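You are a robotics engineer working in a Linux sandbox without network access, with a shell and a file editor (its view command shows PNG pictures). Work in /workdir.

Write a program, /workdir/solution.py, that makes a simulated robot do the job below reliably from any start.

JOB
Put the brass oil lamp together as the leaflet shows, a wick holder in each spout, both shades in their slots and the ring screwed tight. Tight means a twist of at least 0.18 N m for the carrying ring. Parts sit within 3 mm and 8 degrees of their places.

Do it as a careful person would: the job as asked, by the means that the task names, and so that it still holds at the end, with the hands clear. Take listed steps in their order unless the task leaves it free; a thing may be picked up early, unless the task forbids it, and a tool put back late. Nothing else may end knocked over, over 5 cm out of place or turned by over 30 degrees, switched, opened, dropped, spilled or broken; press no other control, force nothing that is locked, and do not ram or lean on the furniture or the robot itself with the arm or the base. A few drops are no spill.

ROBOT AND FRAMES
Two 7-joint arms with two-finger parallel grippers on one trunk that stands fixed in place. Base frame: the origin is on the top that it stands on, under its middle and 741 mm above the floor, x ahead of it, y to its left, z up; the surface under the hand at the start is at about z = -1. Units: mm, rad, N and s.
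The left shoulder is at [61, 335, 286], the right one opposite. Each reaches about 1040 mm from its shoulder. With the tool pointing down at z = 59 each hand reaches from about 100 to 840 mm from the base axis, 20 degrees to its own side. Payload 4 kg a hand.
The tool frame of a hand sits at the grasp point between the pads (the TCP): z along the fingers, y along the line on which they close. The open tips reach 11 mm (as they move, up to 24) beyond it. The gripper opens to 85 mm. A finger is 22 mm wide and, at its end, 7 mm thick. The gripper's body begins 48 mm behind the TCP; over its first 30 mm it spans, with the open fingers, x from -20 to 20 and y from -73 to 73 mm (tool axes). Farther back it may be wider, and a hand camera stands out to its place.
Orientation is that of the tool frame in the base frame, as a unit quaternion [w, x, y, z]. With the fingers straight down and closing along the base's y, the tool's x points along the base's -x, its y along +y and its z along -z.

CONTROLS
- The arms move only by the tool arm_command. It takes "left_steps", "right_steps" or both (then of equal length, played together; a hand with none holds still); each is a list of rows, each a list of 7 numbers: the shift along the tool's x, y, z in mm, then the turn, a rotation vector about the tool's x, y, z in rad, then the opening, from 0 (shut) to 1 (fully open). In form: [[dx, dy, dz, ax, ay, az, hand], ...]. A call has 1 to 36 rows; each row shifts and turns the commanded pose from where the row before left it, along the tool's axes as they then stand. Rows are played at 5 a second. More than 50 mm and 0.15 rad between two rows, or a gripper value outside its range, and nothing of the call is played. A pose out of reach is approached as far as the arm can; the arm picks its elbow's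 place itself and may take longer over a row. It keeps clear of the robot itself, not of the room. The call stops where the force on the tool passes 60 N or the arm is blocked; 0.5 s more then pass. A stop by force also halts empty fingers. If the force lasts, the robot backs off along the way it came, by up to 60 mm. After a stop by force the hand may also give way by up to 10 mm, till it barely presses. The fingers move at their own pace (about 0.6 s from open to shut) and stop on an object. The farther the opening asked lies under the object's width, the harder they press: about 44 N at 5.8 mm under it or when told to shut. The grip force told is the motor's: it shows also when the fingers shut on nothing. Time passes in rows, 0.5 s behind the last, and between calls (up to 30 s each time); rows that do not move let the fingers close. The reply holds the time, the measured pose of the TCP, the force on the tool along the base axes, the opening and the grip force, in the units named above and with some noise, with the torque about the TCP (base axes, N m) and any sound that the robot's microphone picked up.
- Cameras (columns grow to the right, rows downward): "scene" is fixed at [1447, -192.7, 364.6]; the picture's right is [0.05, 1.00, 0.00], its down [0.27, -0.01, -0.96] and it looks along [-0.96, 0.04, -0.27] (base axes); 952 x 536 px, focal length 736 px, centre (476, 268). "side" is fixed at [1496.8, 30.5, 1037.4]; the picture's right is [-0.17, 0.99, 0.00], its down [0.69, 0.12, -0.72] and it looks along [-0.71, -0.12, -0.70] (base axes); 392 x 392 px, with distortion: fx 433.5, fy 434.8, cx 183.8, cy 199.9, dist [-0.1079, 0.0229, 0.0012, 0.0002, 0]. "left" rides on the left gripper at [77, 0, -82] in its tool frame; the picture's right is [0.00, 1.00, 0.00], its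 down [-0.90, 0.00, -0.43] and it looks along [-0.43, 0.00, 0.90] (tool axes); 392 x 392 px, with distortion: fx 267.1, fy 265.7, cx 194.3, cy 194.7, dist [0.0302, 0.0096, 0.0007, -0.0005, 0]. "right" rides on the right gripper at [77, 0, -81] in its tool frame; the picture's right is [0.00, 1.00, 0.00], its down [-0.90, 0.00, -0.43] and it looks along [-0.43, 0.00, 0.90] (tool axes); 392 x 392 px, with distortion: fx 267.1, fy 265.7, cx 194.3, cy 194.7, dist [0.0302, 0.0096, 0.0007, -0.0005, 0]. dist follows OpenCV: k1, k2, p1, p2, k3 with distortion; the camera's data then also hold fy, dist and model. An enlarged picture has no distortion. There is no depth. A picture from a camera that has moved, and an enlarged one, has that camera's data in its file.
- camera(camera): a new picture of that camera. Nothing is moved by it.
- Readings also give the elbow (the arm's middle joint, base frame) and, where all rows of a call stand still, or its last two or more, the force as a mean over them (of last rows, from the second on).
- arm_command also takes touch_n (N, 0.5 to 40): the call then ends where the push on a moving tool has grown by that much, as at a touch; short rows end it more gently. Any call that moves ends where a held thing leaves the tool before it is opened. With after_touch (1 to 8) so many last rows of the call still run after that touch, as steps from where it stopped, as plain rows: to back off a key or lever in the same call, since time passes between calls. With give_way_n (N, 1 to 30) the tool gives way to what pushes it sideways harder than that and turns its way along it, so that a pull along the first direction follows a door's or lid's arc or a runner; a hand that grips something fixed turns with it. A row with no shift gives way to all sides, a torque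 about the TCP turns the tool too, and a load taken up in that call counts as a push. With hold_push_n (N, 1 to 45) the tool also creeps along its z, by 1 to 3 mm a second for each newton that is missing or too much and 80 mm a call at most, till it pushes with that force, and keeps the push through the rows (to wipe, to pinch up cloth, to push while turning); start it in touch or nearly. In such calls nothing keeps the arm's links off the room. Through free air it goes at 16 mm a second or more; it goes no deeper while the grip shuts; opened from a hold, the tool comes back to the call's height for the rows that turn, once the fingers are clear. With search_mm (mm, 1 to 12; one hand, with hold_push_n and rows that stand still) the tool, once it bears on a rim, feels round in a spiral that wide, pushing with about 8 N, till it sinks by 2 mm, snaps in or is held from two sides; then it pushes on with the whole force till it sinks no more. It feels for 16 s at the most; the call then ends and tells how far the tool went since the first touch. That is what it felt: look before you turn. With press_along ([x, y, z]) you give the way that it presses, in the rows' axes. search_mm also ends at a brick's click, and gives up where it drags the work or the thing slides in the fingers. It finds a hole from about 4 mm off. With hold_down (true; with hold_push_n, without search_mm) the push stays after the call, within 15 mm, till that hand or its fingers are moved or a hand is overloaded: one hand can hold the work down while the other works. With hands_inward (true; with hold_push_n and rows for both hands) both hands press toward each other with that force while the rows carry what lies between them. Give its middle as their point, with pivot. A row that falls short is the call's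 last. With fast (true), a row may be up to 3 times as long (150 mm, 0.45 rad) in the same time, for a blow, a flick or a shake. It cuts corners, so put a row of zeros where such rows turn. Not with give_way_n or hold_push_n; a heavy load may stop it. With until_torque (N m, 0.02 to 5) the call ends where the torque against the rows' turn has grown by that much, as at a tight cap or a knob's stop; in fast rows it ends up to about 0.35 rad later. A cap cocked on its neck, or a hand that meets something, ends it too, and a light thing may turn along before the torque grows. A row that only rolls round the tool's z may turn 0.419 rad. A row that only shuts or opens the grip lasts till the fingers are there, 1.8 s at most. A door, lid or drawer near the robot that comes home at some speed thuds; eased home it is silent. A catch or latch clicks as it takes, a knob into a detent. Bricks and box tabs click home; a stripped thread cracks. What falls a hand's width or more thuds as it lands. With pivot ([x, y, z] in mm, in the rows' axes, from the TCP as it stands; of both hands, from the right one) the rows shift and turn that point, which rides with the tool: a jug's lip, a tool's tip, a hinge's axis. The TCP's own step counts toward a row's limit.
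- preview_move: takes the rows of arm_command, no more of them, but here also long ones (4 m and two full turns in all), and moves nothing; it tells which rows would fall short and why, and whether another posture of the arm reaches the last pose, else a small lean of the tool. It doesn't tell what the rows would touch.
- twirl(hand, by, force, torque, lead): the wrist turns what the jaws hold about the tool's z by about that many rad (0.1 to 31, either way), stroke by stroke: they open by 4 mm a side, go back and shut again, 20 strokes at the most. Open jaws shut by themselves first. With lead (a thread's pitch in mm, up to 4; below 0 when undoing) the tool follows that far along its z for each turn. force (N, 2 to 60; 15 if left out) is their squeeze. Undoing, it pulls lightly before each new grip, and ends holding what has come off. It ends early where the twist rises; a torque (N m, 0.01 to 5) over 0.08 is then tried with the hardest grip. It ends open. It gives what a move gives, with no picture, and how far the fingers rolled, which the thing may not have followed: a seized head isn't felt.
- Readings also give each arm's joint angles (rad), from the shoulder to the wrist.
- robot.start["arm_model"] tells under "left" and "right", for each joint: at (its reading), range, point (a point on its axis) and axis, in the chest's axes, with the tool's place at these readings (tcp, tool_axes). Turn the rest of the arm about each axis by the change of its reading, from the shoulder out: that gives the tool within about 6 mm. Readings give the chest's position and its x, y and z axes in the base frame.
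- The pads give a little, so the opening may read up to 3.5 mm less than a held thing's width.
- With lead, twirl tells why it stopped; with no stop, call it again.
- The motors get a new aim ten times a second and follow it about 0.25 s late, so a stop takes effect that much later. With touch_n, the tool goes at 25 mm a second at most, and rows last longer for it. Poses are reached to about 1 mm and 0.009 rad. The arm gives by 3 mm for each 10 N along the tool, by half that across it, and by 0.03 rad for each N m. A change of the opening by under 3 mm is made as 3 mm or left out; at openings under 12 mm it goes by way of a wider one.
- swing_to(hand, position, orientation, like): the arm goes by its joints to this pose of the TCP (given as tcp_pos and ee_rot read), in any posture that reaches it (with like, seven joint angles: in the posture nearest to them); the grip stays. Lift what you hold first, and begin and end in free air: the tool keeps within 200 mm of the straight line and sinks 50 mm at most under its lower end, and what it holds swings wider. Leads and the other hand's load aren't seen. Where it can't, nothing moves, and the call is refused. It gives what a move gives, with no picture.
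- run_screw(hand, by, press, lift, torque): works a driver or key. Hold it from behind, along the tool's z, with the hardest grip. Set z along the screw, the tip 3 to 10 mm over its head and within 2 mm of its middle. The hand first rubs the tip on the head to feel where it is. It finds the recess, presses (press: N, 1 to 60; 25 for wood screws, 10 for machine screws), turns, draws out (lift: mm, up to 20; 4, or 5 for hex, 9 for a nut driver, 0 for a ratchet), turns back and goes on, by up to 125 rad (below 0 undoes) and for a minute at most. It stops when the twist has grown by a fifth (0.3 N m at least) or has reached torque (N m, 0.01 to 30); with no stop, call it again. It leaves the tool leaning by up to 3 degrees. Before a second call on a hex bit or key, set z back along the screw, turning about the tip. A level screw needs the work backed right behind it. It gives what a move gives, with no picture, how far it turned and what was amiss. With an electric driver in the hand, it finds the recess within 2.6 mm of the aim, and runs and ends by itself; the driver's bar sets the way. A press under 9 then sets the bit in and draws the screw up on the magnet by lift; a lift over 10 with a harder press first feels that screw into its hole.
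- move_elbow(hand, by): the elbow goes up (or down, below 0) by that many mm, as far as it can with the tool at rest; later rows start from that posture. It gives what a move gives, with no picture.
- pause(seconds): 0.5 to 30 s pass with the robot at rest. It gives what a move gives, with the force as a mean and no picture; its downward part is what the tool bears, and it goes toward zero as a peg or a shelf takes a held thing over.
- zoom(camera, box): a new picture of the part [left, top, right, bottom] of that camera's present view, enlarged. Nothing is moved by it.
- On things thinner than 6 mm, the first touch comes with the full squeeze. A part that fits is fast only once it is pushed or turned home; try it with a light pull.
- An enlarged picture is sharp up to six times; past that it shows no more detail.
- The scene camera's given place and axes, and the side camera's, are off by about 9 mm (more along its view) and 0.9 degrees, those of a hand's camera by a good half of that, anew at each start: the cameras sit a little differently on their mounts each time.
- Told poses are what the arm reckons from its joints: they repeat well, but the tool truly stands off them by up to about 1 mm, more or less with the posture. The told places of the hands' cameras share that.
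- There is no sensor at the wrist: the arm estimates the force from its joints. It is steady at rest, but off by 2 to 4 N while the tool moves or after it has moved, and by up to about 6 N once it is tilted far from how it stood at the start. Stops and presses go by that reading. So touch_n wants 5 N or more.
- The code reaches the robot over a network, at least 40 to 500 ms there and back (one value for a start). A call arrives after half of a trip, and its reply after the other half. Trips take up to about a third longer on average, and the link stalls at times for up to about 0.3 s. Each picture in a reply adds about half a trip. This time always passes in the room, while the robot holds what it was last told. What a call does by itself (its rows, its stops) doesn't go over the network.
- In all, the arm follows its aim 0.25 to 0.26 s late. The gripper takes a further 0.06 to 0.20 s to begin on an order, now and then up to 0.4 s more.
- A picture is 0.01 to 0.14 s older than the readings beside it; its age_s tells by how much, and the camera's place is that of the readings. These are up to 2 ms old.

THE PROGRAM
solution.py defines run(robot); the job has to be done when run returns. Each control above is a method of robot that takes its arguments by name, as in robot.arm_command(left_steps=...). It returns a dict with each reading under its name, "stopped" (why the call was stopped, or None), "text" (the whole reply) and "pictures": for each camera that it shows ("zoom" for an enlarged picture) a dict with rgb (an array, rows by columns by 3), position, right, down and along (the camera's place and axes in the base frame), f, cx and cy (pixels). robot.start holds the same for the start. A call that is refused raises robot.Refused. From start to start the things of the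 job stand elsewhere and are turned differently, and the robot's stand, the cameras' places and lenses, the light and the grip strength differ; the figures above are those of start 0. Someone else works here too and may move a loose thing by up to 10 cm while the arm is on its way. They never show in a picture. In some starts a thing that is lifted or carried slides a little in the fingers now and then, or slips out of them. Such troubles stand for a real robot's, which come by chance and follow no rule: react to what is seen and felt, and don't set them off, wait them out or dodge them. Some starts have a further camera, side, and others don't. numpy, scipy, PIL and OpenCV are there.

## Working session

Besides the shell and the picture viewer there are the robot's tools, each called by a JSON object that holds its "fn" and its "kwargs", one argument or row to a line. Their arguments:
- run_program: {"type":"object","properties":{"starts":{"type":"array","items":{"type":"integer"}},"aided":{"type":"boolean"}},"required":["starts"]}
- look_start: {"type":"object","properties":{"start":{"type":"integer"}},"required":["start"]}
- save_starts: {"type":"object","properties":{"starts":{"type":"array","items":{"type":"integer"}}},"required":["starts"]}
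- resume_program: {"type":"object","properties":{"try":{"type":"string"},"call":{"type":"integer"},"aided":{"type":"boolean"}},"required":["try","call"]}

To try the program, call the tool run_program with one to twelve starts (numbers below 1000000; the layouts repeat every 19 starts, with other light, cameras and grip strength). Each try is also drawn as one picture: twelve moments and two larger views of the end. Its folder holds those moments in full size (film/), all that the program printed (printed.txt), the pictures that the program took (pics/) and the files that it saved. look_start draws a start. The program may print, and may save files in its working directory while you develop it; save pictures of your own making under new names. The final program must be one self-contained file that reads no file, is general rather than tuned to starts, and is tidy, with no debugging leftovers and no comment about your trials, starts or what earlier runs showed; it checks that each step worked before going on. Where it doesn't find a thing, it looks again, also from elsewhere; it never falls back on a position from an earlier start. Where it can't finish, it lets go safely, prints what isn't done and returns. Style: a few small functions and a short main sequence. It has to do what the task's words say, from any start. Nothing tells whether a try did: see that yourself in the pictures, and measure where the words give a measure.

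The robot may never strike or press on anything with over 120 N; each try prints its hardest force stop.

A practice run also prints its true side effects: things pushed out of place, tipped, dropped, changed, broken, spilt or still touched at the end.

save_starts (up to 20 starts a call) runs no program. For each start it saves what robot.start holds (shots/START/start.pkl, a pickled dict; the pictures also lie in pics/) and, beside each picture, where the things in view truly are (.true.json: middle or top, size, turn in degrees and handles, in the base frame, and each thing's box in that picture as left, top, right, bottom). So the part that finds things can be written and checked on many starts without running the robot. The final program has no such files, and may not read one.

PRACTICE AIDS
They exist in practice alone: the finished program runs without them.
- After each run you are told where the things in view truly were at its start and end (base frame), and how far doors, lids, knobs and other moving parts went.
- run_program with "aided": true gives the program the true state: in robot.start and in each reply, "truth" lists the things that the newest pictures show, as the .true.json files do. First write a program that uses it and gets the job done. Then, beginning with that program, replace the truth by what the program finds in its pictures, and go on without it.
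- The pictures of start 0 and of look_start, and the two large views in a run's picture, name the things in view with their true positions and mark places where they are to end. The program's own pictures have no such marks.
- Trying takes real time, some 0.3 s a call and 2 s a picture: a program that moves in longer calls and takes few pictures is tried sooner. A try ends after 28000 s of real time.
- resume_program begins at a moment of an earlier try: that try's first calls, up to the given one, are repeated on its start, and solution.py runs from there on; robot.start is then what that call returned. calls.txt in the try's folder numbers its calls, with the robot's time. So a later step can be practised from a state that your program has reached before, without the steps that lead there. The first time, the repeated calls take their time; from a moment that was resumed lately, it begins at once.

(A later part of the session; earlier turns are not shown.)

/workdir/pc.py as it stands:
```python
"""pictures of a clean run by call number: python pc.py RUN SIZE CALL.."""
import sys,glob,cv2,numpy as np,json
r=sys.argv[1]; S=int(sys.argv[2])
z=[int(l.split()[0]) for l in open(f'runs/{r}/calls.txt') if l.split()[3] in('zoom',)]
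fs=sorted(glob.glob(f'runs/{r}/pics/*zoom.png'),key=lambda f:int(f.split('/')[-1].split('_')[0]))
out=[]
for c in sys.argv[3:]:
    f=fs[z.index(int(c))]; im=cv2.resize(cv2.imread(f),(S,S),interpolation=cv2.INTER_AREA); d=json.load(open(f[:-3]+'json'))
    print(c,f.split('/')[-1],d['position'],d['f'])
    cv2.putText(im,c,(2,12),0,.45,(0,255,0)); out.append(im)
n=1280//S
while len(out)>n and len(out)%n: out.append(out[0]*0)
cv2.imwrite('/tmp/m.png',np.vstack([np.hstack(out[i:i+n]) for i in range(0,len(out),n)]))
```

```bash
cd /workdir && wc -l src/*.py && cat src/$(ls src | tail -1)
```

```text
  303 src/1_shapes.py
  362 src/2_vision.py
  230 src/3_hand.py
  378 src/4_bench.py
  562 src/5_job.py
 1835 total


# ---------------------------------------------------------------- moving about

def travel(bench, hand, end):
    room = Room(bench)
    ways = (way for margin in (ROUTE_GAP, 10)
            for way in room.routes(hand, hand.at, end, hand.opening, hand.load, margin))
    way = next((way for way in ways if hand.can_go(*way)), None)
    if not way:
        raise Setback(f"the {hand.side} hand finds no way")
    hand.follow(way)


def ease(bench, hand):
    """Takes the arm a little away from its limits."""
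    def clearance(T):
        return room.clearance(hand, T, hand.opening, hand.load)

    room, start = Room(bench), hand.at
    steps = start @ pose(RANDOM.normal(0, 25, (100, 3))) @ turned("y", RANDOM.normal(0, 10, (100, 1)))
    for T in sorted(steps, key=lambda T: min(hand.strain(T), 20) + abs(angles_of(T)[1]) / 10 - T[2, 3] / 50):
        if min(clearance(T), clearance((start + T) / 2)) >= min(clearance(start), 10) and hand.can_go(T):
            hand.go(T, stride=15)
            break
    hand.raise_elbow()


def rise(bench, hand):
    """Takes the hand up above all things; as far as the arm needs, also more upright and toward its resting place."""
    for _ in range(6):
        start, (heading, tilt) = hand.at, angles_of(hand.at)
        for inward, upright in sorted(itertools.product((0, 0.15, 0.3, 0.6, 1), (0, 0.5, 1)), key=sum):
            x, y, _ = start[:3, 3] + inward * (hand.rest - start)[:3, 3]
            end = shifted(attitude(heading, tilt * (1 - upright)), (x, y, SAFE_HEIGHT - 20))
            if not hand.is_up() and hand.strain(end) < np.inf:
                with contextlib.suppress(Setback):
                    travel(bench, hand, end)
        if hand.is_up():
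            return
        ease(bench, hand)
    raise Setback(f"the {hand.side} hand is boxed in")


def park(bench, hand):
    if not hand.is_parked():
        rise(bench, hand)
        if not hand.swing(hand.rest):
            travel(bench, hand, hand.rest)


def wake(hand):
    """Brings a hand to its resting place and calibrates its camera."""
    for inward in (0, 40, 80):
        top = shifted(hand.at, (-inward, 0, SAFE_HEIGHT - hand.at[2, 3]))
        if hand.can_go(top) and hand.go(top):
            break
    if not hand.swing(hand.rest):
        hand.move(hand.rest)
    for spin in (25, -50, 25):
        if hand.calibrate():
            break
        hand.move(hand.at @ turned("z", spin))


def survey(bench, hands, scatter):
    """Looks over the whole table; with scatter, from other places than the last time."""
    for hand, other in (hands, hands[::-1]):
        park(bench, other)
        park(bench, hand)
        hand.opening = FULL_OPENING
        for lookout in LOOKOUTS[hand.side]:
            x, y, heading, tilt = lookout + scatter * RANDOM.uniform(-1, 1, 4) * [50, 100, 30, 5]
            with contextlib.suppress(Setback):
                hand.move(shifted(attitude(heading, tilt), (x, y, SAFE_HEIGHT)))
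                bench.look_around(hand)


def feel_table(bench, hands):
    """Measures the table's height by a light touch on a free spot; a large correction is checked on another one."""
    spots = free_spots(bench, hands, Part(BALL, bench.foot.pose))
    for (other, hand), spot in itertools.product((hands, hands[::-1]), spots):
        above = shifted(attitude(0, 0), spot + (bench.table + tip_depth(0) + 14) * UP)
        with contextlib.suppress(Setback):
            park(bench, other)
            hand.set_opening(0)
            travel(bench, hand, above)
            hand.go(shifted(above, -28 * UP), stride=1, touch_n=7)
            error = hand.at[2, 3] - tip_depth(0) - bench.table
            bench.table += error
            bench.loose = [part.set_on(bench.table) for part in bench.loose]
            bench.move_lamp(pose(error * UP))
            hand.move(shifted(above, 56 * UP))
            if abs(error) < 4:
                return


def viewpoints(bench, hand, place):
    """Takes the hand to one spot after another around a place, and yields at each; an empty hand opens wide."""
    for spot in circle(130, SAFE_HEIGHT - 20, 7)[[0, 2, 4, 6, 1, 3, 5]] + place * [1, 1, 0]:
        try:
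            travel(bench, hand, shifted(attitude(hand.bearing_at(pose(spot)), 15), spot))
        except Setback:
            continue
        if not hand.load:
            hand.set_opening(FULL_OPENING)
        yield


def find_lamp(bench, hand):
    """Looks for the lamp around the place where it was."""
    place = bench.foot.middle
    for _ in itertools.islice(viewpoints(bench, hand, place), 4):
        bench.look_around(hand)
        if norm(bench.foot.middle - place) > 1:
            break


def look_down(bench, hand):
    """Looks at the table around the hand; from more than one side if a part is not to be seen."""
    place = hand.at[:3, 3]
    rise(bench, hand)
    hand.set_opening(FULL_OPENING)
    for _ in itertools.chain([None], itertools.islice(viewpoints(bench, hand, place), 3)):
        bench.look_around(hand)
        if bench.knows_all():
            break


def examine(bench, hands, kind, place):
    """Looks at a place from several sides to find how a part lies there, which one picture may not tell."""
    above = shifted(attitude(0, 0), place + 300 * UP)
    hand, other = sorted(hands, key=lambda hand: hand.strain(above) + hand.is_parked())
    believed = [part for part in bench.loose if norm(part.middle - place) < 20]
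    park(bench, other)
    scenes = []
    for _ in itertools.islice(viewpoints(bench, hand, place), 3):
        picture = hand.picture(place, kind.shape.radius + 45)
        picture.screens += [part.solid for part in bench.loose + bench.lamp if part not in believed]
        scenes.append(Scene(picture, bench.table))
    match, found = locate(kind, scenes, place, [part.pose for part in believed]) if len(scenes) > 1 else (0, None)
    if match > 0.6:
        bench.loose = [part for part in bench.loose if part not in believed]
        bench.loose.append(replace(found.plain().settled(bench.table), examined=True))


def pose_in_seat(bench, hand, seat):
    """How the seat's part stands, if the camera sees it in its place, give or take its own and its carrier's play."""
    part, axis = bench.fitted[seat], bench.foot.pose
    picture = hand.picture(part.middle, min(part.kind.shape.radius, 70) + 20)
    picture.screens += [other.solid for other in bench.lamp if other is not part]
    seen, whole = (len(outline(picture, *part.solid, screens)[0]) for screens in (picture.screens, []))
    guesses = [axis @ turned("z", play) @ inv(axis) @ part.pose for play in (0, 0, 0, -3, 3, -6, 6)]
    guesses += [part.pose @ turned("x", lean) for lean in (-6, -6, 6, 6) if part.kind is SHADE]
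    fit = best_of(Fit(part.kind.shape, guess, [picture], (1.5, 1.5, 1, 2, 2, 3)) for guess in guesses)
    is_there = (seen > max(0.3 * whole, 25) and fit.quality > 0.65
                and lean_of(fit.pose) < 10 and norm(apply(fit.pose - fit.guess, part.kind.shape.middle)) < 5
                and (part.kind is not WICK or picture.cotton_at(fit.pose) > 0.5))
    return fit.pose if is_there else None


def sits(bench, hand, seat):
    """Whether the camera, from where it is, sees the seat's part in its place; a shade has to show its face."""
    eye = apply(inv(bench.goal(seat)), (hand.at @ hand.mount)[:3, 3])
    return (seat.kind is not SHADE or abs(eye[1]) > 0.2 * norm(eye)) and pose_in_seat(bench, hand, seat) is not None


def inspect(bench, hand, seats):
    """Looks at these seats, if need be from all around, and counts just those as done whose parts are seen there."""
    for seat in seats:
        bench.fitted.setdefault(seat, Part(seat.kind, bench.goal(seat)))
    for _ in itertools.chain([None], viewpoints(bench, hand, bench.foot.middle)):
        seats = [seat for seat in seats if not sits(bench, hand, seat)]
        if not seats:
            break
    for seat in seats:
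        del bench.fitted[seat]


# ---------------------------------------------------------------- taking and placing

def way_in(bench, plan):
    """The way to the part, if the arm can play that and all the rest of the plan."""
    hand, hold, opening = plan.hand, plan.hold, plan.hold.width + JAW_PLAY
    taking, leaving = approach(plan.grasp), approach(plan.goal @ hold.tool)
    above = shifted(leaving[2], (plan.seat.depth + 15 if plan.seat else 20) * UP)
    ways = itertools.islice(Room(bench).routes(hand, hand.at, taking[0], opening), 3)
    way = next((way for way in ways if hand.can_go(*way, *taking[1:])), None)
    carries = itertools.islice(Room(bench, plan.part).routes(hand, taking[0], above, hold.width, hold), 3)
    if way and any(hand.can_go(*way, taking[2], *carry, *leaving[::-1]) for carry in carries):
        return way
    return None


def set_out(bench, hands, options):
    """Brings a hand before the part by the easiest of the plans that works, and gives that plan, if any."""
    options = sorted(options, key=lambda plan: plan.cost)
    for _ in range(min(len(options), 30)):
        plan = options.pop(0)
        hand = plan.hand
        park(bench, hands[hand is hands[0]])
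        way = way_in(bench, plan)
        if not way and not hand.is_parked():
            park(bench, hand)
            way = way_in(bench, plan)
        if way:
            bench.failed_grasps.append(plan.grasp)
            hand.opening = plan.hold.width + JAW_PLAY
            hand.follow(way)
            return plan
        options.sort(key=lambda other: other.hand is hand and angle_between(other.grasp, plan.grasp) < 14)
    return None


def is_holding(hand):
    return hand.load is not None and abs(hand.reading("grip_width") - hand.load.width) < min(3, hand.load.width / 2)


def take(bench, plan):
    """Looks at the part once more, grips it and lifts it."""
    hand, hold, part = plan.hand, plan.hold, plan.part
    picture = hand.picture(part.middle, part.kind.shape.radius + 45)
    bench.study(picture)
    seen = [other for other in bench.spare(part.kind) if norm(other.middle - part.middle) < 15]
    if not seen:
        raise Setback(f"the {part.kind.name} is no longer there")
    match, part = Scene(picture, bench.table).judge(seen[0].settled(bench.table))
    bench.loose.remove(seen[0])
    if match < (0.35 if part.kind is SHADE else 0.55) or angle_between(nearest_twin(part, plan.start), plan.start) > 15:
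        raise Setback(f"the {part.kind.name} is not as it was")
    plan.start = nearest_twin(part, plan.start)
    hover, lifted, grasp = approach(plan.grasp)
    hand.move(hover, (hover + lifted) / 2, stride=20)
    if not (hand.can_go(grasp) and hand.go(lifted, grasp, stride=5, touch_n=8)):
        if norm((hand.at - grasp)[:3, 3]) > 3:
            bench.loose.append(part)
            hand.move(hover, stride=15)
            raise Setback(f"the hand did not get to the {part.kind.name}")
        hand.go(shifted(hand.at, 1.5 * UP))
    hand.set_opening(0)
    hand.load, hold.tool = hold, inv(plan.start) @ hand.at
    if is_holding(hand):
        hand.go(shifted(hand.at, 15 * UP), hover, stride=12)
    elif part.kind is BEAM and 10 < hand.reading("grip_width") < 14:
        bench.loose.append(Part(BEAM_ON_EDGE, plan.start))
    if not is_holding(hand):
        raise Setback(f"the {part.kind.name} is not in the hand")
    bench.failed_grasps.pop()


def let_go(hand):
    """Opens the hand and draws it back."""
    hand.release(JAW_PLAY)
    hover, lifted, _ = approach(hand.at)
    hand.move(lifted, hover, stride=15)


def track_shade(hand):
    """Measures how far a shade has slid between the pads; seen edge on, it shows only a step at each corner."""
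    picture, shade = hand.picture(held_part(hand).middle, 50), inv(hand.load.tool)
    shade[1, 3] = 0
    slides = np.mgrid[-4:4:0.25, 0:1, -25:25:0.25].reshape(3, -1).T
    corners = apply(hand.at @ shade, LEAF_CORNERS * [np.sign(shade[0, 0]), 1, 1] + slides[:, None])
    steps = norm(np.gradient(cv2.GaussianBlur(picture.tones, (0, 0), 2), axis=0), axis=2)
    scores = np.sqrt(sample(steps, picture.project(corners))).sum(1)
    hand.load.tool = inv(shade @ pose(slides[np.argmax(scores - 0.05 * slides[:, 0] ** 2 - 0.015 * abs(slides[:, 2]))]))


def look_in_hand(bench, hand):
    """Measures how the part sits in the fingers."""
    if not is_holding(hand):
        raise Setback(f"the {hand.load.kind.name} has slipped out")
    if hand.load.is_on_shade_faces():
        track_shade(hand)
        return
    part, axes = held_part(hand), hand.at[:3, :3]
    picture = hand.picture(part.middle, min(part.kind.shape.radius, 55) + 10)
    picture.screens += [other.solid for other in bench.lamp]
    steady = best_of(Fit(*part.solid, [picture], (1.5, 1, 0.7, 0.5, 0.5, 0.5), axes) for _ in range(2))
    slid = best_of(Fit(part.kind.shape, shifted(part.pose, -sag * UP), [picture], (4, 1, 4, 2, 6, 2), axes)
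                   for sag in (0, 0, 0, 0, 7, 14, 21))
    fit = slid if slid.quality > steady.quality + 0.06 else steady
    if fit.quality > 0.55:
        hand.load.tool = inv(nearest_twin(Part(part.kind, fit.pose), part.pose)) @ hand.at


def peeking_pose(bench, hand, seat, goal):
    """A tool pose near the seat from which the camera sees the held part and, past it, where it has to go in."""
    room, hold, grip = Room(bench), hand.load, fingers(hand.load.width)
    above = shifted(goal, (seat.depth + 15) * UP) @ hold.tool
    heights = (0, ROD_SHOULDER - ROD_TOP) if seat.carrier is FOOT else (0,)
    mouth = goal[:3, 3] + np.vstack([circle(10, seat.depth + height, 12) for height in heights])
    rated = []
    for back, side, up in itertools.product(range(0, 70, 12), (0, -15, 15, -30, 30), (0, 10, 25, 40)):
        T = shifted(above, apply(turned("z", angles_of(above)[0]), (-back, side, up)))
        part, eye = Part(hold.kind, T @ inv(hold.tool)), (T @ hand.mount)[:3, 3]
        hidden = np.any([shape.hides(at, mouth, eye) for shape, at in (part.solid, (grip, T))], axis=0)
        poor_sight = 300 * hidden.mean() + 5 * room.obstruction(eye, part)
        rated.append((poor_sight + norm([back, side]) + abs(up - 10) + hand.strain(T), T))
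    clear = (T for _, T in sorted(rated, key=first) if room.clearance(hand, T, hold.width, hold) > 5)
    return next(clear, above)


def look_at_seat(bench, hand, seat):
    """Measures where the part that carries the seat stands now."""
    carrier, radius = bench.carrier(seat), 25 if seat.carrier is FOOT else 45
    picture = picture_past_load(hand, apply(bench.goal(seat), (seat.depth - 8) * UP), radius)
    picture.screens += [part.solid for part in bench.lamp if part is not carrier]
    if seat.carrier is FOOT:
        turn_known = any(part.kind is BEAM for part in bench.lamp)
        yaws, play = ((0, 0, 0, -3, 3), 2) if turn_known else ((0, 0, *range(0, 180, 15)), 6)
        fit = best_of(Fit(ROD, carrier.pose @ turned("z", yaw), [picture], (2, 2, 0.3, 0.2, 0.2, play)) for yaw in yaws)
    else:
        fit = best_of(Fit(*carrier.solid, [picture], (2, 2, 0.3, 0.3, 0.3, 4)) for _ in range(5))
    if fit.quality < 0.5:
        find_lamp(bench, hand)
        raise Setback("the lamp is not where it was")
    found = nearest_twin(Part(carrier.kind, fit.pose), carrier.pose)
    mouth, yaw = apply(found, seat.place + seat.depth * UP), yaw_of(found)
    if seat.carrier is FOOT:  # the bar is too small for one look to tell its turn well
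        bench.bar_yaws.append(yaw)
        yaw += np.median([off for off in wrapped(np.array(bench.bar_yaws[-5:]) - yaw) if abs(off) < 8])
    found = turned("z", yaw)
    found[:3, 3] = [*(mouth - apply(found, seat.place))[:2], carrier.pose[2, 3]]
    beyond_play = angle_between(found, carrier.pose) > 7
    bench.move_lamp(found @ inv(carrier.pose) if beyond_play else pose((found - carrier.pose)[:3, 3]))
    carrier.pose = found


def line_up(bench, hand, seat, like):
    """Brings the held part just above its seat, and gives the pose that it is to end in."""
    goal = nearest_twin(Part(seat.kind, bench.goal(seat)), like)
    travel(bench, hand, peeking_pose(bench, hand, seat, goal))
    look_in_hand(bench, hand)
    look_at_seat(bench, hand, seat)
    goal = nearest_twin(Part(seat.kind, bench.goal(seat)), held_part(hand).pose)
    hand.settle(shifted(goal, (seat.depth + 6) * UP) @ hand.load.tool)
    return goal


def lower(hand, height, stride):
    """Lowers the held part straight to a height; tells whether it got there without a touch."""
    drop = held_part(hand).pose[2, 3] - height
    return drop < 0.5 or hand.go(shifted(hand.at, -drop * UP), stride=stride, touch_n=7)


def slide_home(hand, seat, goal, spiral):
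    """Lowers the part onto its seat, feeling for the way where it catches; tells whether it got there."""
    bottom = goal[2, 3]
    stages = [(bottom + max(seat.depth - 22, 7), 2), (bottom + 7, 5), (bottom + seat.release, 1.5)]
    for _ in range(5):
        all(lower(hand, height, stride) for height, stride in stages)
        if hand.load.is_on_shade_faces():
            track_shade(hand)
        caught_at = held_part(hand).pose[2, 3]
        if caught_at < bottom + seat.leeway or not is_holding(hand):
            return is_holding(hand)
        hand.stay(2, search_mm=spiral, hold_push_n=10, press_along=(-hand.at[2, :3]).tolist())
        if held_part(hand).pose[2, 3] > caught_at - 1.5:
            break
    return False


def straighten(bench, hand, seat, grasp):
    """Pinches a shade that leans in its slot, so that it stands upright."""
    hover, lifted, _ = approach(grasp)
    for _ in range(3):
        found = pose_in_seat(bench, hand, seat)
        if found is None or lean_of(found) < 3:
            break
        hand.set_opening(28)
        hand.move(lifted, grasp, stride=10, touch_n=8)
        hand.set_opening(0)
        hand.go(shifted(hand.at, -3 * UP), stride=1, touch_n=6)
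        hand.set_opening(28)
        hand.move(lifted, hover, stride=15)


def put_down(bench, hand, goal):
    """Stands the held part on the table."""
    travel(bench, hand, shifted(goal, 20 * UP) @ hand.load.tool)
    look_in_hand(bench, hand)
    hand.move(shifted(goal, 8 * UP) @ hand.load.tool, stride=10)
    lower(hand, goal[2, 3] - 3, 1.5)
    bench.loose.append(Part(hand.load.kind, goal))
    let_go(hand)


def tip_over(bench, hand, goal):
    """Leans a part that stood on its edge so far on the table that it falls flat as the fingers draw back."""
    travel(bench, hand, shifted(goal, 20 * UP) @ hand.load.tool)
    lower(hand, goal[2, 3] - 3, 1.5)
    hand.release(4)
    hand.move(hand.at @ pose((0, 0, -70)), stride=6)
    look_down(bench, hand)


def unload(bench, hand):
    """Frees the hand, leaving what it still holds on the table."""
    if is_holding(hand):
        kind, spots = hand.load.kind, free_spots(bench, [hand], held_part(hand))
        for lean, spot in itertools.product(kind.leans[:2], spots):
            goals = [twin for T in resting_poses(bench, kind, turned("x", lean), spot)
                     for twin in kind.twins(T)[:24 if lean else 1]]
            for _, goal in stations(Room(bench), hand, hand.load, goals) if is_holding(hand) else []:
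                if is_holding(hand):
                    with contextlib.suppress(Setback):
                        put_down(bench, hand, goal)
    if hand.load and not is_holding(hand):
        hand.release(JAW_PLAY)


# ---------------------------------------------------------------- the ring

TIGHT = 0.27


def release_twist(hand):
    """Opens the hand, and gives the twist that it had on the ring until then."""
    hand.stay(2)
    twisting = hand.reading("moment")[2]
    hand.opening = 55
    hand.stay(6)
    return twisting - hand.reading("moment")[2]


def screw_tight(hand):
    """Turns the ring, which sits on the thread, by half turns; tells whether the twist shows that it is tight."""
    axis = hand.at[:3, 3] - 2 * UP
    for stroke in range(24):
        before = hand.at
        if hand.roll(hand.twist_at(before) + 95, hold_push_n=6 if stroke < 12 else 20, until_torque=0.33):
            axis[:2] = (before + hand.at)[:2, 3] / 2
        else:
            hand.roll(10)
        if release_twist(hand) > TIGHT:
            return True
        if hand.twist_at(hand.at) < -70:
            hand.roll(-180)
        hand.go(shifted(attitude(angles_of(hand.at)[0], 0), axis))
        hand.set_opening(0)
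        if not is_holding(hand):
            break
    return False


# ---------------------------------------------------------------- the job

def fit_part(bench, plan):
    """Brings the held part to its seat and makes sure that it sits there."""
    hand, seat = plan.hand, plan.seat
    for spiral in (2, 3.5, 5):
        goal = line_up(bench, hand, seat, plan.goal)
        if slide_home(hand, seat, goal, spiral) or not is_holding(hand):
            break
        hand.move(shifted(hand.at, (goal[2, 3] + seat.depth + 15 - held_part(hand).pose[2, 3]) * UP), stride=10)
    else:
        raise Setback(f"the {seat.kind.name} does not go home")
    drag = (held_part(hand).pose - goal)[:3, 3] * [1, 1, 0]
    tight = seat.kind is RING and is_holding(hand) and screw_tight(hand)
    bench.fitted[seat] = Part(seat.kind, pose(goal[:3, 3], held_part(hand).pose[:3, :3]) if tight else goal)
    if norm(drag) > 4:
        bench.move_lamp(pose(drag))
    by_faces, grasp = hand.load.is_on_shade_faces(), hand.at
    let_go(hand)
    if by_faces:
        straighten(bench, hand, seat, grasp)
    if seat.kind is not RING:
        inspect(bench, hand, [seat])
    elif not tight:
        del bench.fitted[seat]
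    if seat not in bench.fitted:
        raise Setback(f"the {seat.kind.name} does not sit in its place")


def advance(bench, hands, seat):
    """Fits a part to the seat if one can be brought there; else moves one, or its neighbour, to a better place."""
    for part in bench.spare(seat.kind):
        if not part.examined and (part.kind is SHADE or part.kind is not RING and not part.is_upright()):
            examine(bench, hands, part.kind, part.middle)
    tries = (set_out(bench, hands, [plan for plan in options if plan.cost < limit])
             for limit, lists in zip((30, np.inf), itertools.tee(choices(bench, hands, seat))) for options in lists)
    plan = next(filter(None, tries), None)
    if not plan:
        raise Setback(f"the {seat.kind.name} cannot be taken where it is")
    take(bench, plan)
    if plan.seat:
        fit_part(bench, plan)
    elif Part(plan.part.kind, plan.goal).is_on_edge():
        tip_over(bench, plan.hand, plan.goal)
    else:
        put_down(bench, plan.hand, plan.goal)
    plan.hand.raise_elbow()


def recover(bench, hands):
    """Frees the hand that was at work, takes it up and looks how things stand now."""
    for hand in hands:
        with contextlib.suppress(Setback):
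            unload(bench, hand)
        with contextlib.suppress(Setback):
            rise(bench, hand)
            if not hand.load and not hand.is_parked():
                look_down(bench, hand)


def work_on(bench, hands, seat, afresh):
    """One attempt at a step, or a new look over the table; then a check of what may have fallen off the lamp."""
    if any(hand.load for hand in hands):
        raise Setback("a hand is not free")
    doubtful = []
    while bench.puzzles and not bench.spare(seat.kind):
        place = bench.puzzles.pop()
        if all(norm(place - other) > 30 for other in bench.puzzles + [part.middle for part in bench.loose]):
            examine(bench, hands, seat.kind, place)
    if afresh or not bench.spare(seat.kind):
        survey(bench, hands, scatter=1)
        doubtful = [seat] if bench.missing(seat.kind) and seat.kind is not RING else []
    else:
        advance(bench, hands, seat)
    if not bench.open_seats or any(hand.heard_fall for hand in hands):
        hands[0].heard_fall = hands[1].heard_fall = False
        doubtful += [seat for seat in bench.fitted if seat.carrier is not FOOT]
    inspect(bench, min(hands, key=Hand.is_parked), doubtful)


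def prepare(bench, hands):
    """Calibrates the cameras, finds the parts and measures the table."""
    for hand in hands:
        wake(hand)
    for scatter in (0, 1, 1):
        if not bench.knows_all():
            survey(bench, hands, scatter)
    if not bench.foot:
        raise Setback("the lamp's foot is nowhere to be seen")
    feel_table(bench, hands)


def assemble(bench, hands):
    """Works on the first step that is not done, until all are or one has failed too often."""
    attempts = collections.Counter()
    while bench.open_seats and attempts[bench.open_seats[0]] < 20:
        seat = bench.open_seats[0]
        attempts[seat] += 1
        try:
            work_on(bench, hands, seat, afresh=attempts[seat] % 4 == 0)
        except Setback as setback:
            print(f"Setback: {setback}.")
            recover(bench, hands)


def run(robot):
    hands, bench = [Hand(robot, "left"), Hand(robot, "right")], Bench()
    try:
        prepare(bench, hands)
        assemble(bench, hands)
        for hand in hands:
            park(bench, hand)
    except Setback as setback:
        print(f"Stopped: {setback}.")
    undone = ", ".join(seat.kind.name for seat in bench.open_seats)
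    print(f"Not fitted: {undone}." if undone else "The lamp is put together.")
```

```bash
cd /workdir && python pc.py 037_start93 320 321 362 385 386 392 393 459 460 469 470 471 472
```

```text
321 360_zoom.png [330.9, -57.4, 313.3] 991.9
362 404_zoom.png [261.9, -72.7, 314.1] 876.4
385 427_zoom.png [276.1, -111.5, 361.2] 410.8
386 428_zoom.png [276.1, -111.5, 361.5] 1355.6
392 435_zoom.png [435.4, -119.1, 458.1] 270.6
393 436_zoom.png [435.5, -119.2, 458.4] 752.7
459 504_zoom.png [274.3, -52.3, 361.5] 410.2
460 505_zoom.png [274.3, -52.4, 361.3] 1355.6
469 514_zoom.png [250.6, -74.7, 330.1] 444.8
470 515_zoom.png [250.6, -74.9, 329.8] 1112.3
471 516_zoom.png [250.6, -74.9, 329.8] 1113.3
472 518_zoom.png [250.6, -74.9, 329.9] 1102.8
```

View /tmp/m.png

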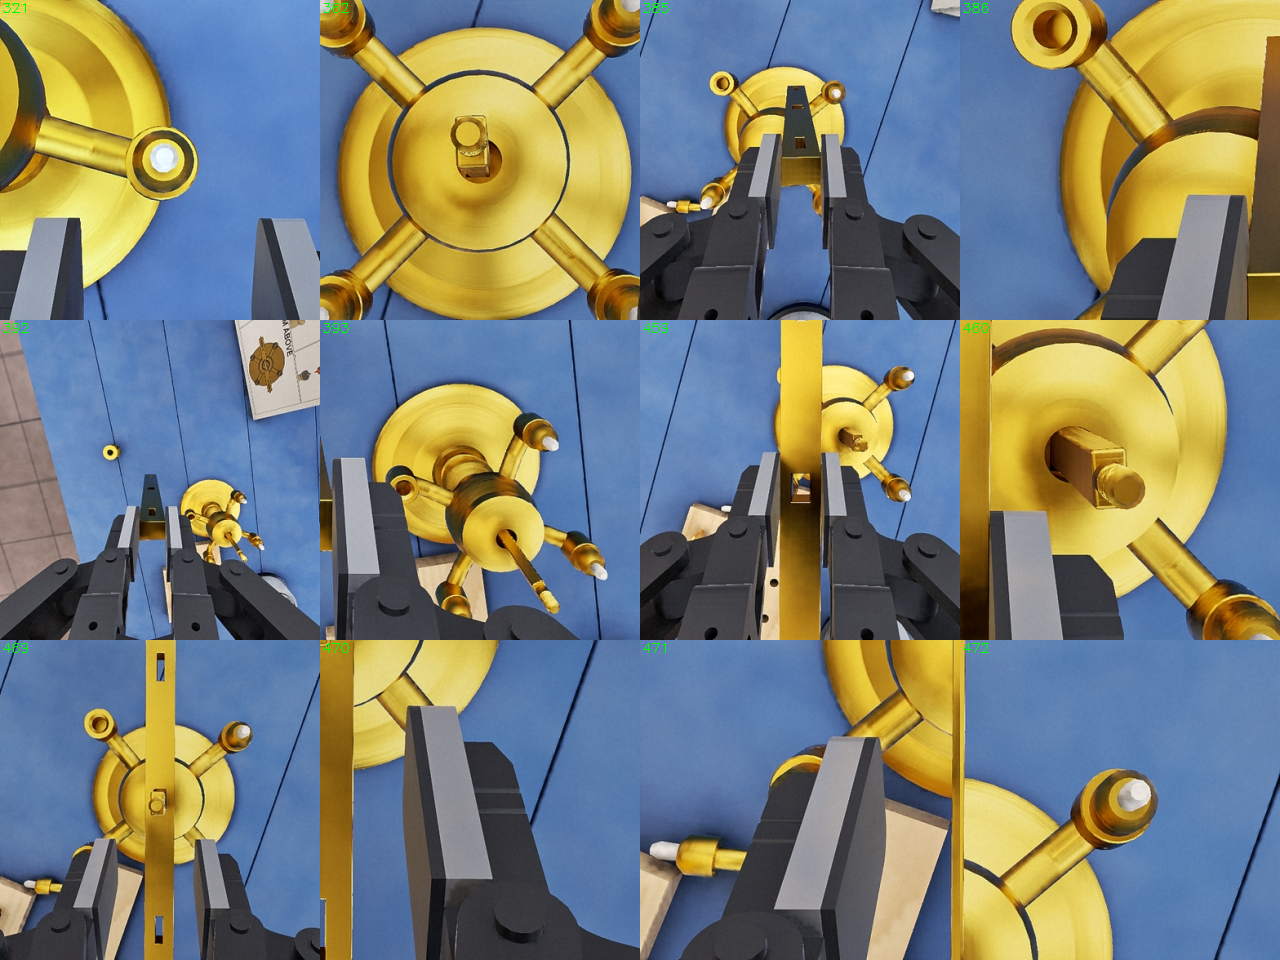

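```bash
cd /workdir && cat src/4_bench.py
```

```text
# ---------------------------------------------------------------- what stands where

CELL = 5
CELLS = np.mgrid[-300:1100:CELL, -950:550:CELL, 0:1].transpose(1, 2, 3, 0)[:, :, 0].astype(float)
LOOKOUTS = {"left": [(400, 100, 0, 20), (210, 190, 35, -5)],
            "right": [(330, -550, -40, 15), (650, -330, 0, 25), (450, -150, 0, 25), (210, -190, 0, -5)]}


class Bench:
    """The table, the loose parts on it, and the lamp as far as it is built; puzzles are places of unknown brass."""

    def __init__(self):
        self.table, self.loose, self.foot, self.fitted = -4.0, [], None, {}
        self.free, self.wood = np.zeros((2,) + CELLS.shape[:2], bool)
        self.failed_grasps, self.puzzles, self.bar_yaws = [], [], []

    @property
    def lamp(self):
        return [self.foot, *self.fitted.values()] if self.foot else []

    @property
    def open_seats(self):
        return [seat for seat in STEPS if seat not in self.fitted]

    def spare(self, kind):
        return [part for part in self.loose if part.kind.name == kind.name]

    def missing(self, kind):
        return kind.count - len(self.spare(kind)) - sum(part.kind is kind for part in self.lamp)

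    def knows_all(self):
        return self.foot is not None and not any(map(self.missing, KINDS))

    def carrier(self, seat):
        return next(part for part in self.lamp if part.kind is seat.carrier)

    def goal(self, seat):
        return self.carrier(seat).pose @ pose(seat.place)

    def lamp_kind(self):
        """The lamp as one thing to look for."""
        placed = [(part.kind.shape, inv(self.foot.pose) @ part.pose) for part in self.lamp] or [(FOOT.shape, pose())]
        shape = Shape([apply(T, piece) for shape, T in placed for piece in shape.pieces])
        return Kind("lamp", shape, [], period=180)

    def move_lamp(self, change):
        for part in self.lamp:
            part.pose = change @ part.pose

    def note(self, part, picture):
        """Takes in a part that was just seen, in place of what was believed before."""
        if part.kind in KINDS:
            self.loose = [old for old in self.loose if norm((old.middle - part.middle)[:2]) > 12] + [part]
            if self.missing(part.kind) < 0:
                self.loose.remove(self.spare(part.kind)[0])
        elif self.foot:
            period = max({FONT: 90, BEAM: 180}.get(piece.kind, 15) for piece in self.lamp)
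            self.move_lamp(nearest_twin(part, self.foot.pose, period) @ inv(self.foot.pose))
        else:
            self.foot = Part(FOOT, Fit(FOOT.shape, part.pose, [picture], (2, 2, 4, 0.01, 0.01, 5)).pose)
            self.table = self.foot.pose[2, 3]

    def study(self, picture):
        scene = Scene(picture, self.table)
        self.loose = [part for part in self.loose if not scene.lacks(part)]
        scene.votes[scene.covered_by([part for part in self.loose if part.examined])] = 0
        for patch in scene.strangers(self.loose + self.lamp):
            for part in scene.parts_in(patch, KINDS + [self.lamp_kind()]):
                self.note(part, picture)

    def chart(self, scene):
        picture, colours = scene.picture, scene.picture.colours
        for layer, mask, height in ((self.free, colours.table, 0), (self.wood, colours.wood, WOOD_HEIGHT)):
            pixels = picture.project(CELLS + (self.table + height) * UP)
            layer |= picture.holds(pixels) & (sample(np.float32(mask & ~scene.hidden), pixels) > 0.5)

    def look_around(self, hand):
        """Takes an overview from where the hand is, and a closer picture of all that is new in it."""
        scene = Scene(picture_past_load(hand), self.table)
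        self.chart(scene)
        self.loose = [part for part in self.loose if not scene.lacks(part)]
        for patch in scene.strangers(self.loose + self.lamp):
            place = scene.place_of(patch, self.table + 15)
            if scene.covered_by(self.loose + self.lamp)[patch].mean() < 0.95 and norm(place) < 1100:
                self.study(picture_past_load(hand, place, 125))
                unknown = patch & scene.picture.colours.brass & ~grown(scene.covered_by(self.loose + self.lamp), 2)
                places = [scene.place_of(rest, self.table + 15) for rest in patches(unknown, 90 * scene.scale ** 2)]
                self.puzzles += [place for place in places if self.is_in_sight(place, scene.picture.eye[:3, 3])]
        if self.knows_all():
            self.puzzles.clear()

    def is_in_sight(self, place, eye):
        """Whether the line of sight to a place passes the leaflet by."""
        points = self.fixtures()
        leaflet = cKDTree(points[points[:, 2] > self.table + WOOD_HEIGHT + 1])
        return leaflet.query(np.linspace(place, eye, 60))[0].min() > 20

    def fixtures(self):
        """Points on the wooden blocks, and on a box around the leaflet: the one large thing that is not the lamp."""
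        top = np.zeros(self.free.shape, np.uint8)
        fill(top, [np.argwhere(opened(self.free, 3))[:, ::-1]])
        taken = (top > 0) & ~self.free
        tall = large(opened(taken, 40 / CELL), 25000 / CELL ** 2)
        blocks = grown(opened(taken & self.wood, 1), 2) & taken
        wall = CELLS[tall & grown(~tall, 1)][::2]
        points = [CELLS[blocks] + WOOD_HEIGHT * UP, CELLS[::4, ::4][tall[::4, ::4]] + LEAFLET_HEIGHT * UP]
        return np.vstack(points + [wall + z * UP for z in range(LEAFLET_HEIGHT, 0, -25)]) + self.table * UP


def nearest_twin(part, like, period=None):
    """Of the poses that the part may as well be said to have, the one that is turned most like the given."""
    change, period = inv(part.pose) @ like, period or part.kind.period
    spin = np.degrees(np.arctan2(change[1, 0] - change[0, 1], change[0, 0] + change[1, 1]))
    return part.pose @ turned("z", period * round(spin / period) if period >= 90 else spin)


# ---------------------------------------------------------------- planning

LEAST_GAP, ROUTE_GAP, JAW_PLAY, LEAST_TILT, MOST_TILT = 1.5, 24, 13, -62, 72


def lowest(boxes, T):
    reach = np.minimum((boxes[:, 0:6:2] + boxes[:, 6:]) * T[2, :3], (boxes[:, 1:6:2] - boxes[:, 6:]) * T[2, :3])
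    return T[2, 3] + (reach.sum(1) - boxes[:, 6]).min()


def gap(boxes, T, points):
    """The distance, up to 30, between the points and rounded boxes that are mirrored in y."""
    low, high, rounding = boxes[:, 0:6:2], boxes[:, 1:6:2], boxes[:, 6:]
    local = (points - T[:3, 3]) @ T[:3, :3]
    x, y, z = local.T
    np.abs(y, out=y)
    (x0, _, z0), (x1, y1, z1) = low.min(0) - 30, high.max(0) + 30
    near = local[(y < y1) & (x > x0) & (x < x1) & (z > z0) & (z < z1), None]
    outside = np.maximum(np.maximum(low + rounding - near, near - high + rounding), 0)
    return (np.sqrt(np.einsum("pbk,pbk->pb", outside, outside)) - rounding.T).min(initial=30)


@dataclass(eq=False)
class Hold:
    """A hand's hold on a part; `tool` is the tool's pose in the part's frame."""
    kind: Kind
    tool: np.ndarray
    width: float
    cost: float = 0

    def is_on_shade_faces(self):
        return self.width == SHADE.grips[0].width


class Room:
    """All that a hand has to keep clear of."""

    def __init__(self, bench, without=None):
        parts = [apply(part.pose, part.kind.shape.skin(5)) for part in bench.loose + bench.lamp if part is not without]
        self.table, self.points = bench.table, np.vstack([bench.fixtures(), TRUNK.skin(10), *parts])
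        self.tree = cKDTree(self.points)

    def clearance(self, hand, T, opening, load=None):
        boxes, upper_arm = hand_boxes(opening), np.linspace(hand.shoulder, hand.elbow_at(T), 11)
        arm = np.vstack([upper_arm[4:], np.linspace(upper_arm[-1], hand.wrist_at(T), 6)])
        gaps = [gap(boxes, T, self.points), lowest(boxes[2:], T) - self.table - 4,
                self.tree.query(arm, distance_upper_bound=90)[0].min() - 60]
        if load:
            shape, at = load.kind.shape, T @ inv(load.tool)
            gaps += [gap(shape.bounds, at, self.points), lowest(shape.bounds, at) - self.table,
                     norm(upper_arm - apply(at, shape.middle), axis=1).min() - shape.radius - 60]
        return min(gaps)

    def effort(self, hand, T, opening, depth=0):
        """How hard it is to take or leave a part with the tool at T; infinite where it cannot be done."""
        if not LEAST_TILT < angles_of(T)[1] < MOST_TILT:
            return np.inf
        hover, lifted, _ = approach(T)
        stops = [T, shifted(T, (depth + 15) * UP), shifted(T, depth / 2 * UP), (hover + lifted) / 2, hover]
        total = max(hand.strain(stop) for stop in (stops[0], stops[1], hover))
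        total += 4 * max(self.table - lowest(hand_boxes(opening), T), 0) + 10 * abs(T[2, 1])
        for stop in stops:
            if total < np.inf:
                clearance = self.clearance(hand, stop, opening)
                total += 6 / clearance if clearance > LEAST_GAP else np.inf
        return total

    def obstruction(self, eye, part):
        """How far other things reach into the cone of sight from the eye to a part."""
        shares = np.linspace(0.12, 0.9, 30)
        beside = self.tree.query(part.middle + shares[:, None] * (eye - part.middle))[0]
        return (min(part.kind.shape.radius, 30) * (1 - shares) + 3 - beside).max(initial=0)

    def routes(self, hand, start, end, opening, load=None, margin=ROUTE_GAP):
        """Clear ways between two tool poses that go no higher than they have to, the plainest first."""
        shares = np.linspace(0, 1, 31)[:, None]
        angles = Rotation.from_matrix([start[:3, :3], end[:3, :3]]).as_euler("ZYX", degrees=True)
        headings = [hand.bearing_at(T) + hand.twist_at(T) for T in (start, end)]
        turn, ahead = headings[1] - headings[0], (end - start)[:3, 3] * [1, 1, 0]
        turn = wrapped(turn) if abs(wrapped(turn)) < 30 else turn
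        aside = np.cross(UP, ahead) / max(norm(ahead), 1) * np.sin(np.pi * shares)
        at_start, at_end = (self.clearance(hand, T, opening, load) - 0.5 for T in (start, end))
        gaps = np.minimum(np.minimum(at_start + 80 * shares, at_end + 80 * shares[::-1]), margin)[:, 0]
        for bulge, swing in itertools.product((0, 100, -100, 200, -200), (turn, turn - np.copysign(360, turn))):
            if abs(swing) <= max(abs(turn), 270):
                turns = turned("ZYX", angles[0] + shares * [swing, *wrapped(angles[1] - angles[0])[1:]])
                way = pose(start[:3, 3] + shares * ahead + bulge * aside) @ turns
                way[1:, 2, 3] = min(start[2, 3], end[2, 3]) if load else np.linspace(start, end, 31)[1:, 2, 3]
                way[-1] = end
                if self.lift_clear(hand, way, gaps, opening, load):
                    yield [*way[::3], end]

    def lift_clear(self, hand, way, gaps, opening, load):
        """Lifts the poses of a way, without dips, until each has its gap; tells whether that could be done."""
        def is_clear(T, least):
            in_reach = hand.strain(T) < np.inf or hand.strain(way[0]) > 8
            return in_reach and self.clearance(hand, T, opening, load) >= least

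        for T, least in zip(way[1:-1], gaps[1:-1]):
            while not is_clear(T, least):
                T[2, 3] += 20
                if T[2, 3] > SAFE_HEIGHT + 40:
                    return False
        heights = ndimage.maximum_filter1d(way[:, 2, 3], 5)
        way[:, 2, 3] = np.minimum(np.maximum.accumulate(heights), np.maximum.accumulate(heights[::-1])[::-1])
        way[:, 2, 3] = np.interp(range(len(way)), range(0, len(way), 3), way[::3, 2, 3])
        return all(is_clear(T, min(least, 12)) for T, least in zip(way[1:-1], gaps[1:-1]))


def approach(T):
    """The way in to a part: from behind, along the fingers, and last straight down."""
    lifted = shifted(T, 15 * UP)
    return [lifted @ pose((0, 0, -60)), lifted, T]


def deepest_hold(room, part, grip, tilt):
    """The hold that has the part as deep in the fingers as the table, its neighbours and its seat allow, if any."""
    plumb, turn = (turned("x", grip.roll) @ attitude(grip.heading, angle) for angle in (0, tilt))
    aim = plumb if grip.roll else turn
    twin = min(part.kind.twins(part.pose), key=lambda T: abs((T @ aim)[2, 1]) + (T @ aim)[2, 2])
    slant, snug, wide = angles_of(twin @ turn)[1], hand_boxes(grip.width + 3), hand_boxes(grip.width + JAW_PLAY)
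    if not (LEAST_TILT < slant < MOST_TILT and is_level(part.kind, twin @ turn)):
        return None
    keep_off = np.vstack([part.kind.shape.skin(5)] + [SPOUT_RIM] * (part.kind is WICK and not grip.roll))
    around = room.points[[] if part.is_upright() else room.tree.query_ball_point(part.middle, 70)]
    for bite, corner in itertools.product(np.arange(grip.bite, grip.least_bite - 0.1, -0.5), (1, 0.5, 0, -0.5)):
        touch = (corner * np.clip(slant / 30, -1, 1) * min(bite - 11, 0), 0, tip_depth(grip.width) - bite)
        tool = pose(grip.height * UP) @ turn @ inv(pose(touch))
        if (lowest(snug, twin @ tool) > room.table + grip.tip_gap and gap(snug, tool, keep_off) > 0
                and gap(wide, twin @ tool, around) > LEAST_GAP):
            return Hold(part.kind, tool, grip.width, abs(tilt - grip.tilt) / 10 + (grip.bite - bite) / 10 + grip.cost)
    return None


def holds(room, part):
    """The holds that a part allows as it rests."""
    def is_worth_trying(grip, tilt):
        if part.is_upright():
            return tilt >= -20 and (tilt % 10 == 0 or abs(tilt - grip.tilt) <= 10)
        return tilt % 15 == 0 or not grip.roll

    tries = itertools.product(part.kind.grips, range(-180, 180, 5))
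    return filter(None, (deepest_hold(room, part, grip, tilt) for grip, tilt in tries if is_worth_trying(grip, tilt)))


def is_level(kind, T):
    """Whether both fingers of a tool at T are low enough for that kind of part."""
    return abs(T[2, 1]) < {BEAM_ON_EDGE: 0.8, SHADE: 0.65}.get(kind, 0.27)


def stations(room, hand, hold, poses, depth=0):
    """The few easiest of these poses of a part, well apart, as (effort, pose) pairs."""
    chosen = []
    rated = [(room.effort(hand, T @ hold.tool, hold.width + JAW_PLAY, depth), T) for T in poses
             if is_level(hold.kind, T @ hold.tool) and lowest(hand_boxes(hold.width), T @ hold.tool) > room.table - 2]
    for effort, T in sorted(rated, key=first):
        if effort < np.inf and all(angle_between(T, other) > 25 for _, other in chosen):
            chosen.append((effort, T))
    return chosen[:5]


@dataclass(eq=False)
class Plan:
    """How a hand brings a part from one pose to another: onto a seat, or else onto the table."""
    hand: Hand
    hold: Hold
    part: Part
    start: np.ndarray
    goal: np.ndarray
    seat: Seat
    cost: float

    @property
    def grasp(self):
        return self.start @ self.hold.tool


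def plans(bench, hands, part, goals, seat=None, surcharge=0):
    """Ways to bring a part to one of the goals in one hold; the ring's seat needs a hold that can spin it."""
    def drawbacks(hand, T):
        failures = sum(norm((T - old)[:3, 3]) < 15 and angle_between(T, old) < 20 for old in bench.failed_grasps)
        hidden = room.obstruction((approach(T)[0] @ hand.mount)[:3, 3], part)
        return 4 * failures + hidden + angle_between(hand.at, T) / 240

    room, found = Room(bench, without=part), []
    for hold, hand in itertools.product(holds(room, part), hands):
        cannot_spin = seat and part.kind is RING and lean_of(hold.tool) < 179
        if cannot_spin or not any(is_level(part.kind, goal @ hold.tool) for goal in goals):
            continue
        starts = stations(room, hand, hold, part.kind.twins(part.pose))
        ends = stations(room, hand, hold, goals, seat.depth if seat else 0) if starts else []
        for taking, start in starts:
            cost = surcharge + hold.cost + taking + drawbacks(hand, start @ hold.tool)
            found += [Plan(hand, hold, part, start, goal, seat, cost + leaving + angle_between(start, goal) / 120)
                      for leaving, goal in ends]
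    return found


def free_spots(bench, hands, part):
    """Roomy places on the table that both hands can reach, the best first."""
    free = bench.free.copy()
    for other in bench.loose + bench.lamp[:1]:
        free &= norm((CELLS - other.middle)[..., :2], axis=2) > min(other.kind.shape.radius, 100)
    space = ndimage.distance_transform_edt(free)[::4, ::4] * CELL
    rated, spots = [], []
    for spot, around in zip(CELLS[::4, ::4].reshape(-1, 3), space.ravel()):
        if around > part.kind.shape.radius + 5 and spot[0] > 150:
            strain = sum(min(hand.strain(shifted(attitude(0, 0), spot + 100 * UP)), 8) for hand in hands)
            rated.append((strain + 200 / around + norm(spot - part.middle) / 200, spot))
    for _, spot in sorted(rated, key=first):
        if all(norm(spot - other) > 70 for other in spots):
            spots.append(spot)
    return spots[:5]


def resting_poses(bench, kind, turn, spot):
    """The poses of a part that is so turned on a spot of the table, facing all ways."""
    resting = Part(kind, turn).moved_to(np.zeros(3)).set_on(bench.table)
    return pose(spot) @ turned("z", np.arange(0, 360, 15)[:, None]) @ resting.pose


def plans_to_stand(bench, hands, part, spots):
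    """Ways to stand a part upright on one of the spots; one that is on its edge is leaned past its balance."""
    turn = pose()
    if part.is_on_edge():
        facing = np.degrees(np.arctan2(part.pose[0, 1], part.pose[1, 1]))
        turn = turned("zx", [facing, 25 if part.kind is SHADE else 52]) @ part.pose
    elif part.kind is SHADE:
        return []
    return [plan for spot in spots for plan in plans(bench, hands, part, resting_poses(bench, part.kind, turn, spot))]


def plans_to_fit(bench, hands, part, seat):
    return plans(bench, hands, part, seat.kind.twins(bench.goal(seat)), seat) if part.kind is seat.kind else []


def plans_to_lay(bench, hands, part, spots, seat):
    """Ways to lay a part down anew, such that it is easy to fit or to stand up from there."""
    rated = []
    for spot in spots:
        for T in resting_poses(bench, part.kind, turned("x", part.kind.leans[1]), spot)[::2]:
            laid = Part(part.kind, T)
            onward = plans_to_fit(bench, hands, laid, seat) + plans_to_stand(bench, hands, laid, [spot])
            rated.append((min((plan.cost for plan in onward), default=50), T))
    return [plan for cost, T in sorted(rated, key=first)[:20]
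            for plan in plans(bench, hands, part, part.kind.twins(T), surcharge=cost - min(map(first, rated)))]


def choices(bench, hands, seat):
    """Lists of plans that help to fill a seat, the most direct first."""
    spare = bench.spare(seat.kind)
    for part in spare:
        yield plans_to_fit(bench, hands, part, seat)
    neighbours = [(norm(part.middle - spare[0].middle) - part.kind.shape.radius, part)
                  for part in bench.loose if part not in spare]
    for part in spare + [part for distance, part in sorted(neighbours, key=first) if distance < 70]:
        spots = free_spots(bench, hands, part)
        yield plans_to_stand(bench, hands, part, spots)
        if not part.is_upright() and len(part.kind.leans) > 1:
            yield plans_to_lay(bench, hands, part, spots, seat)
```

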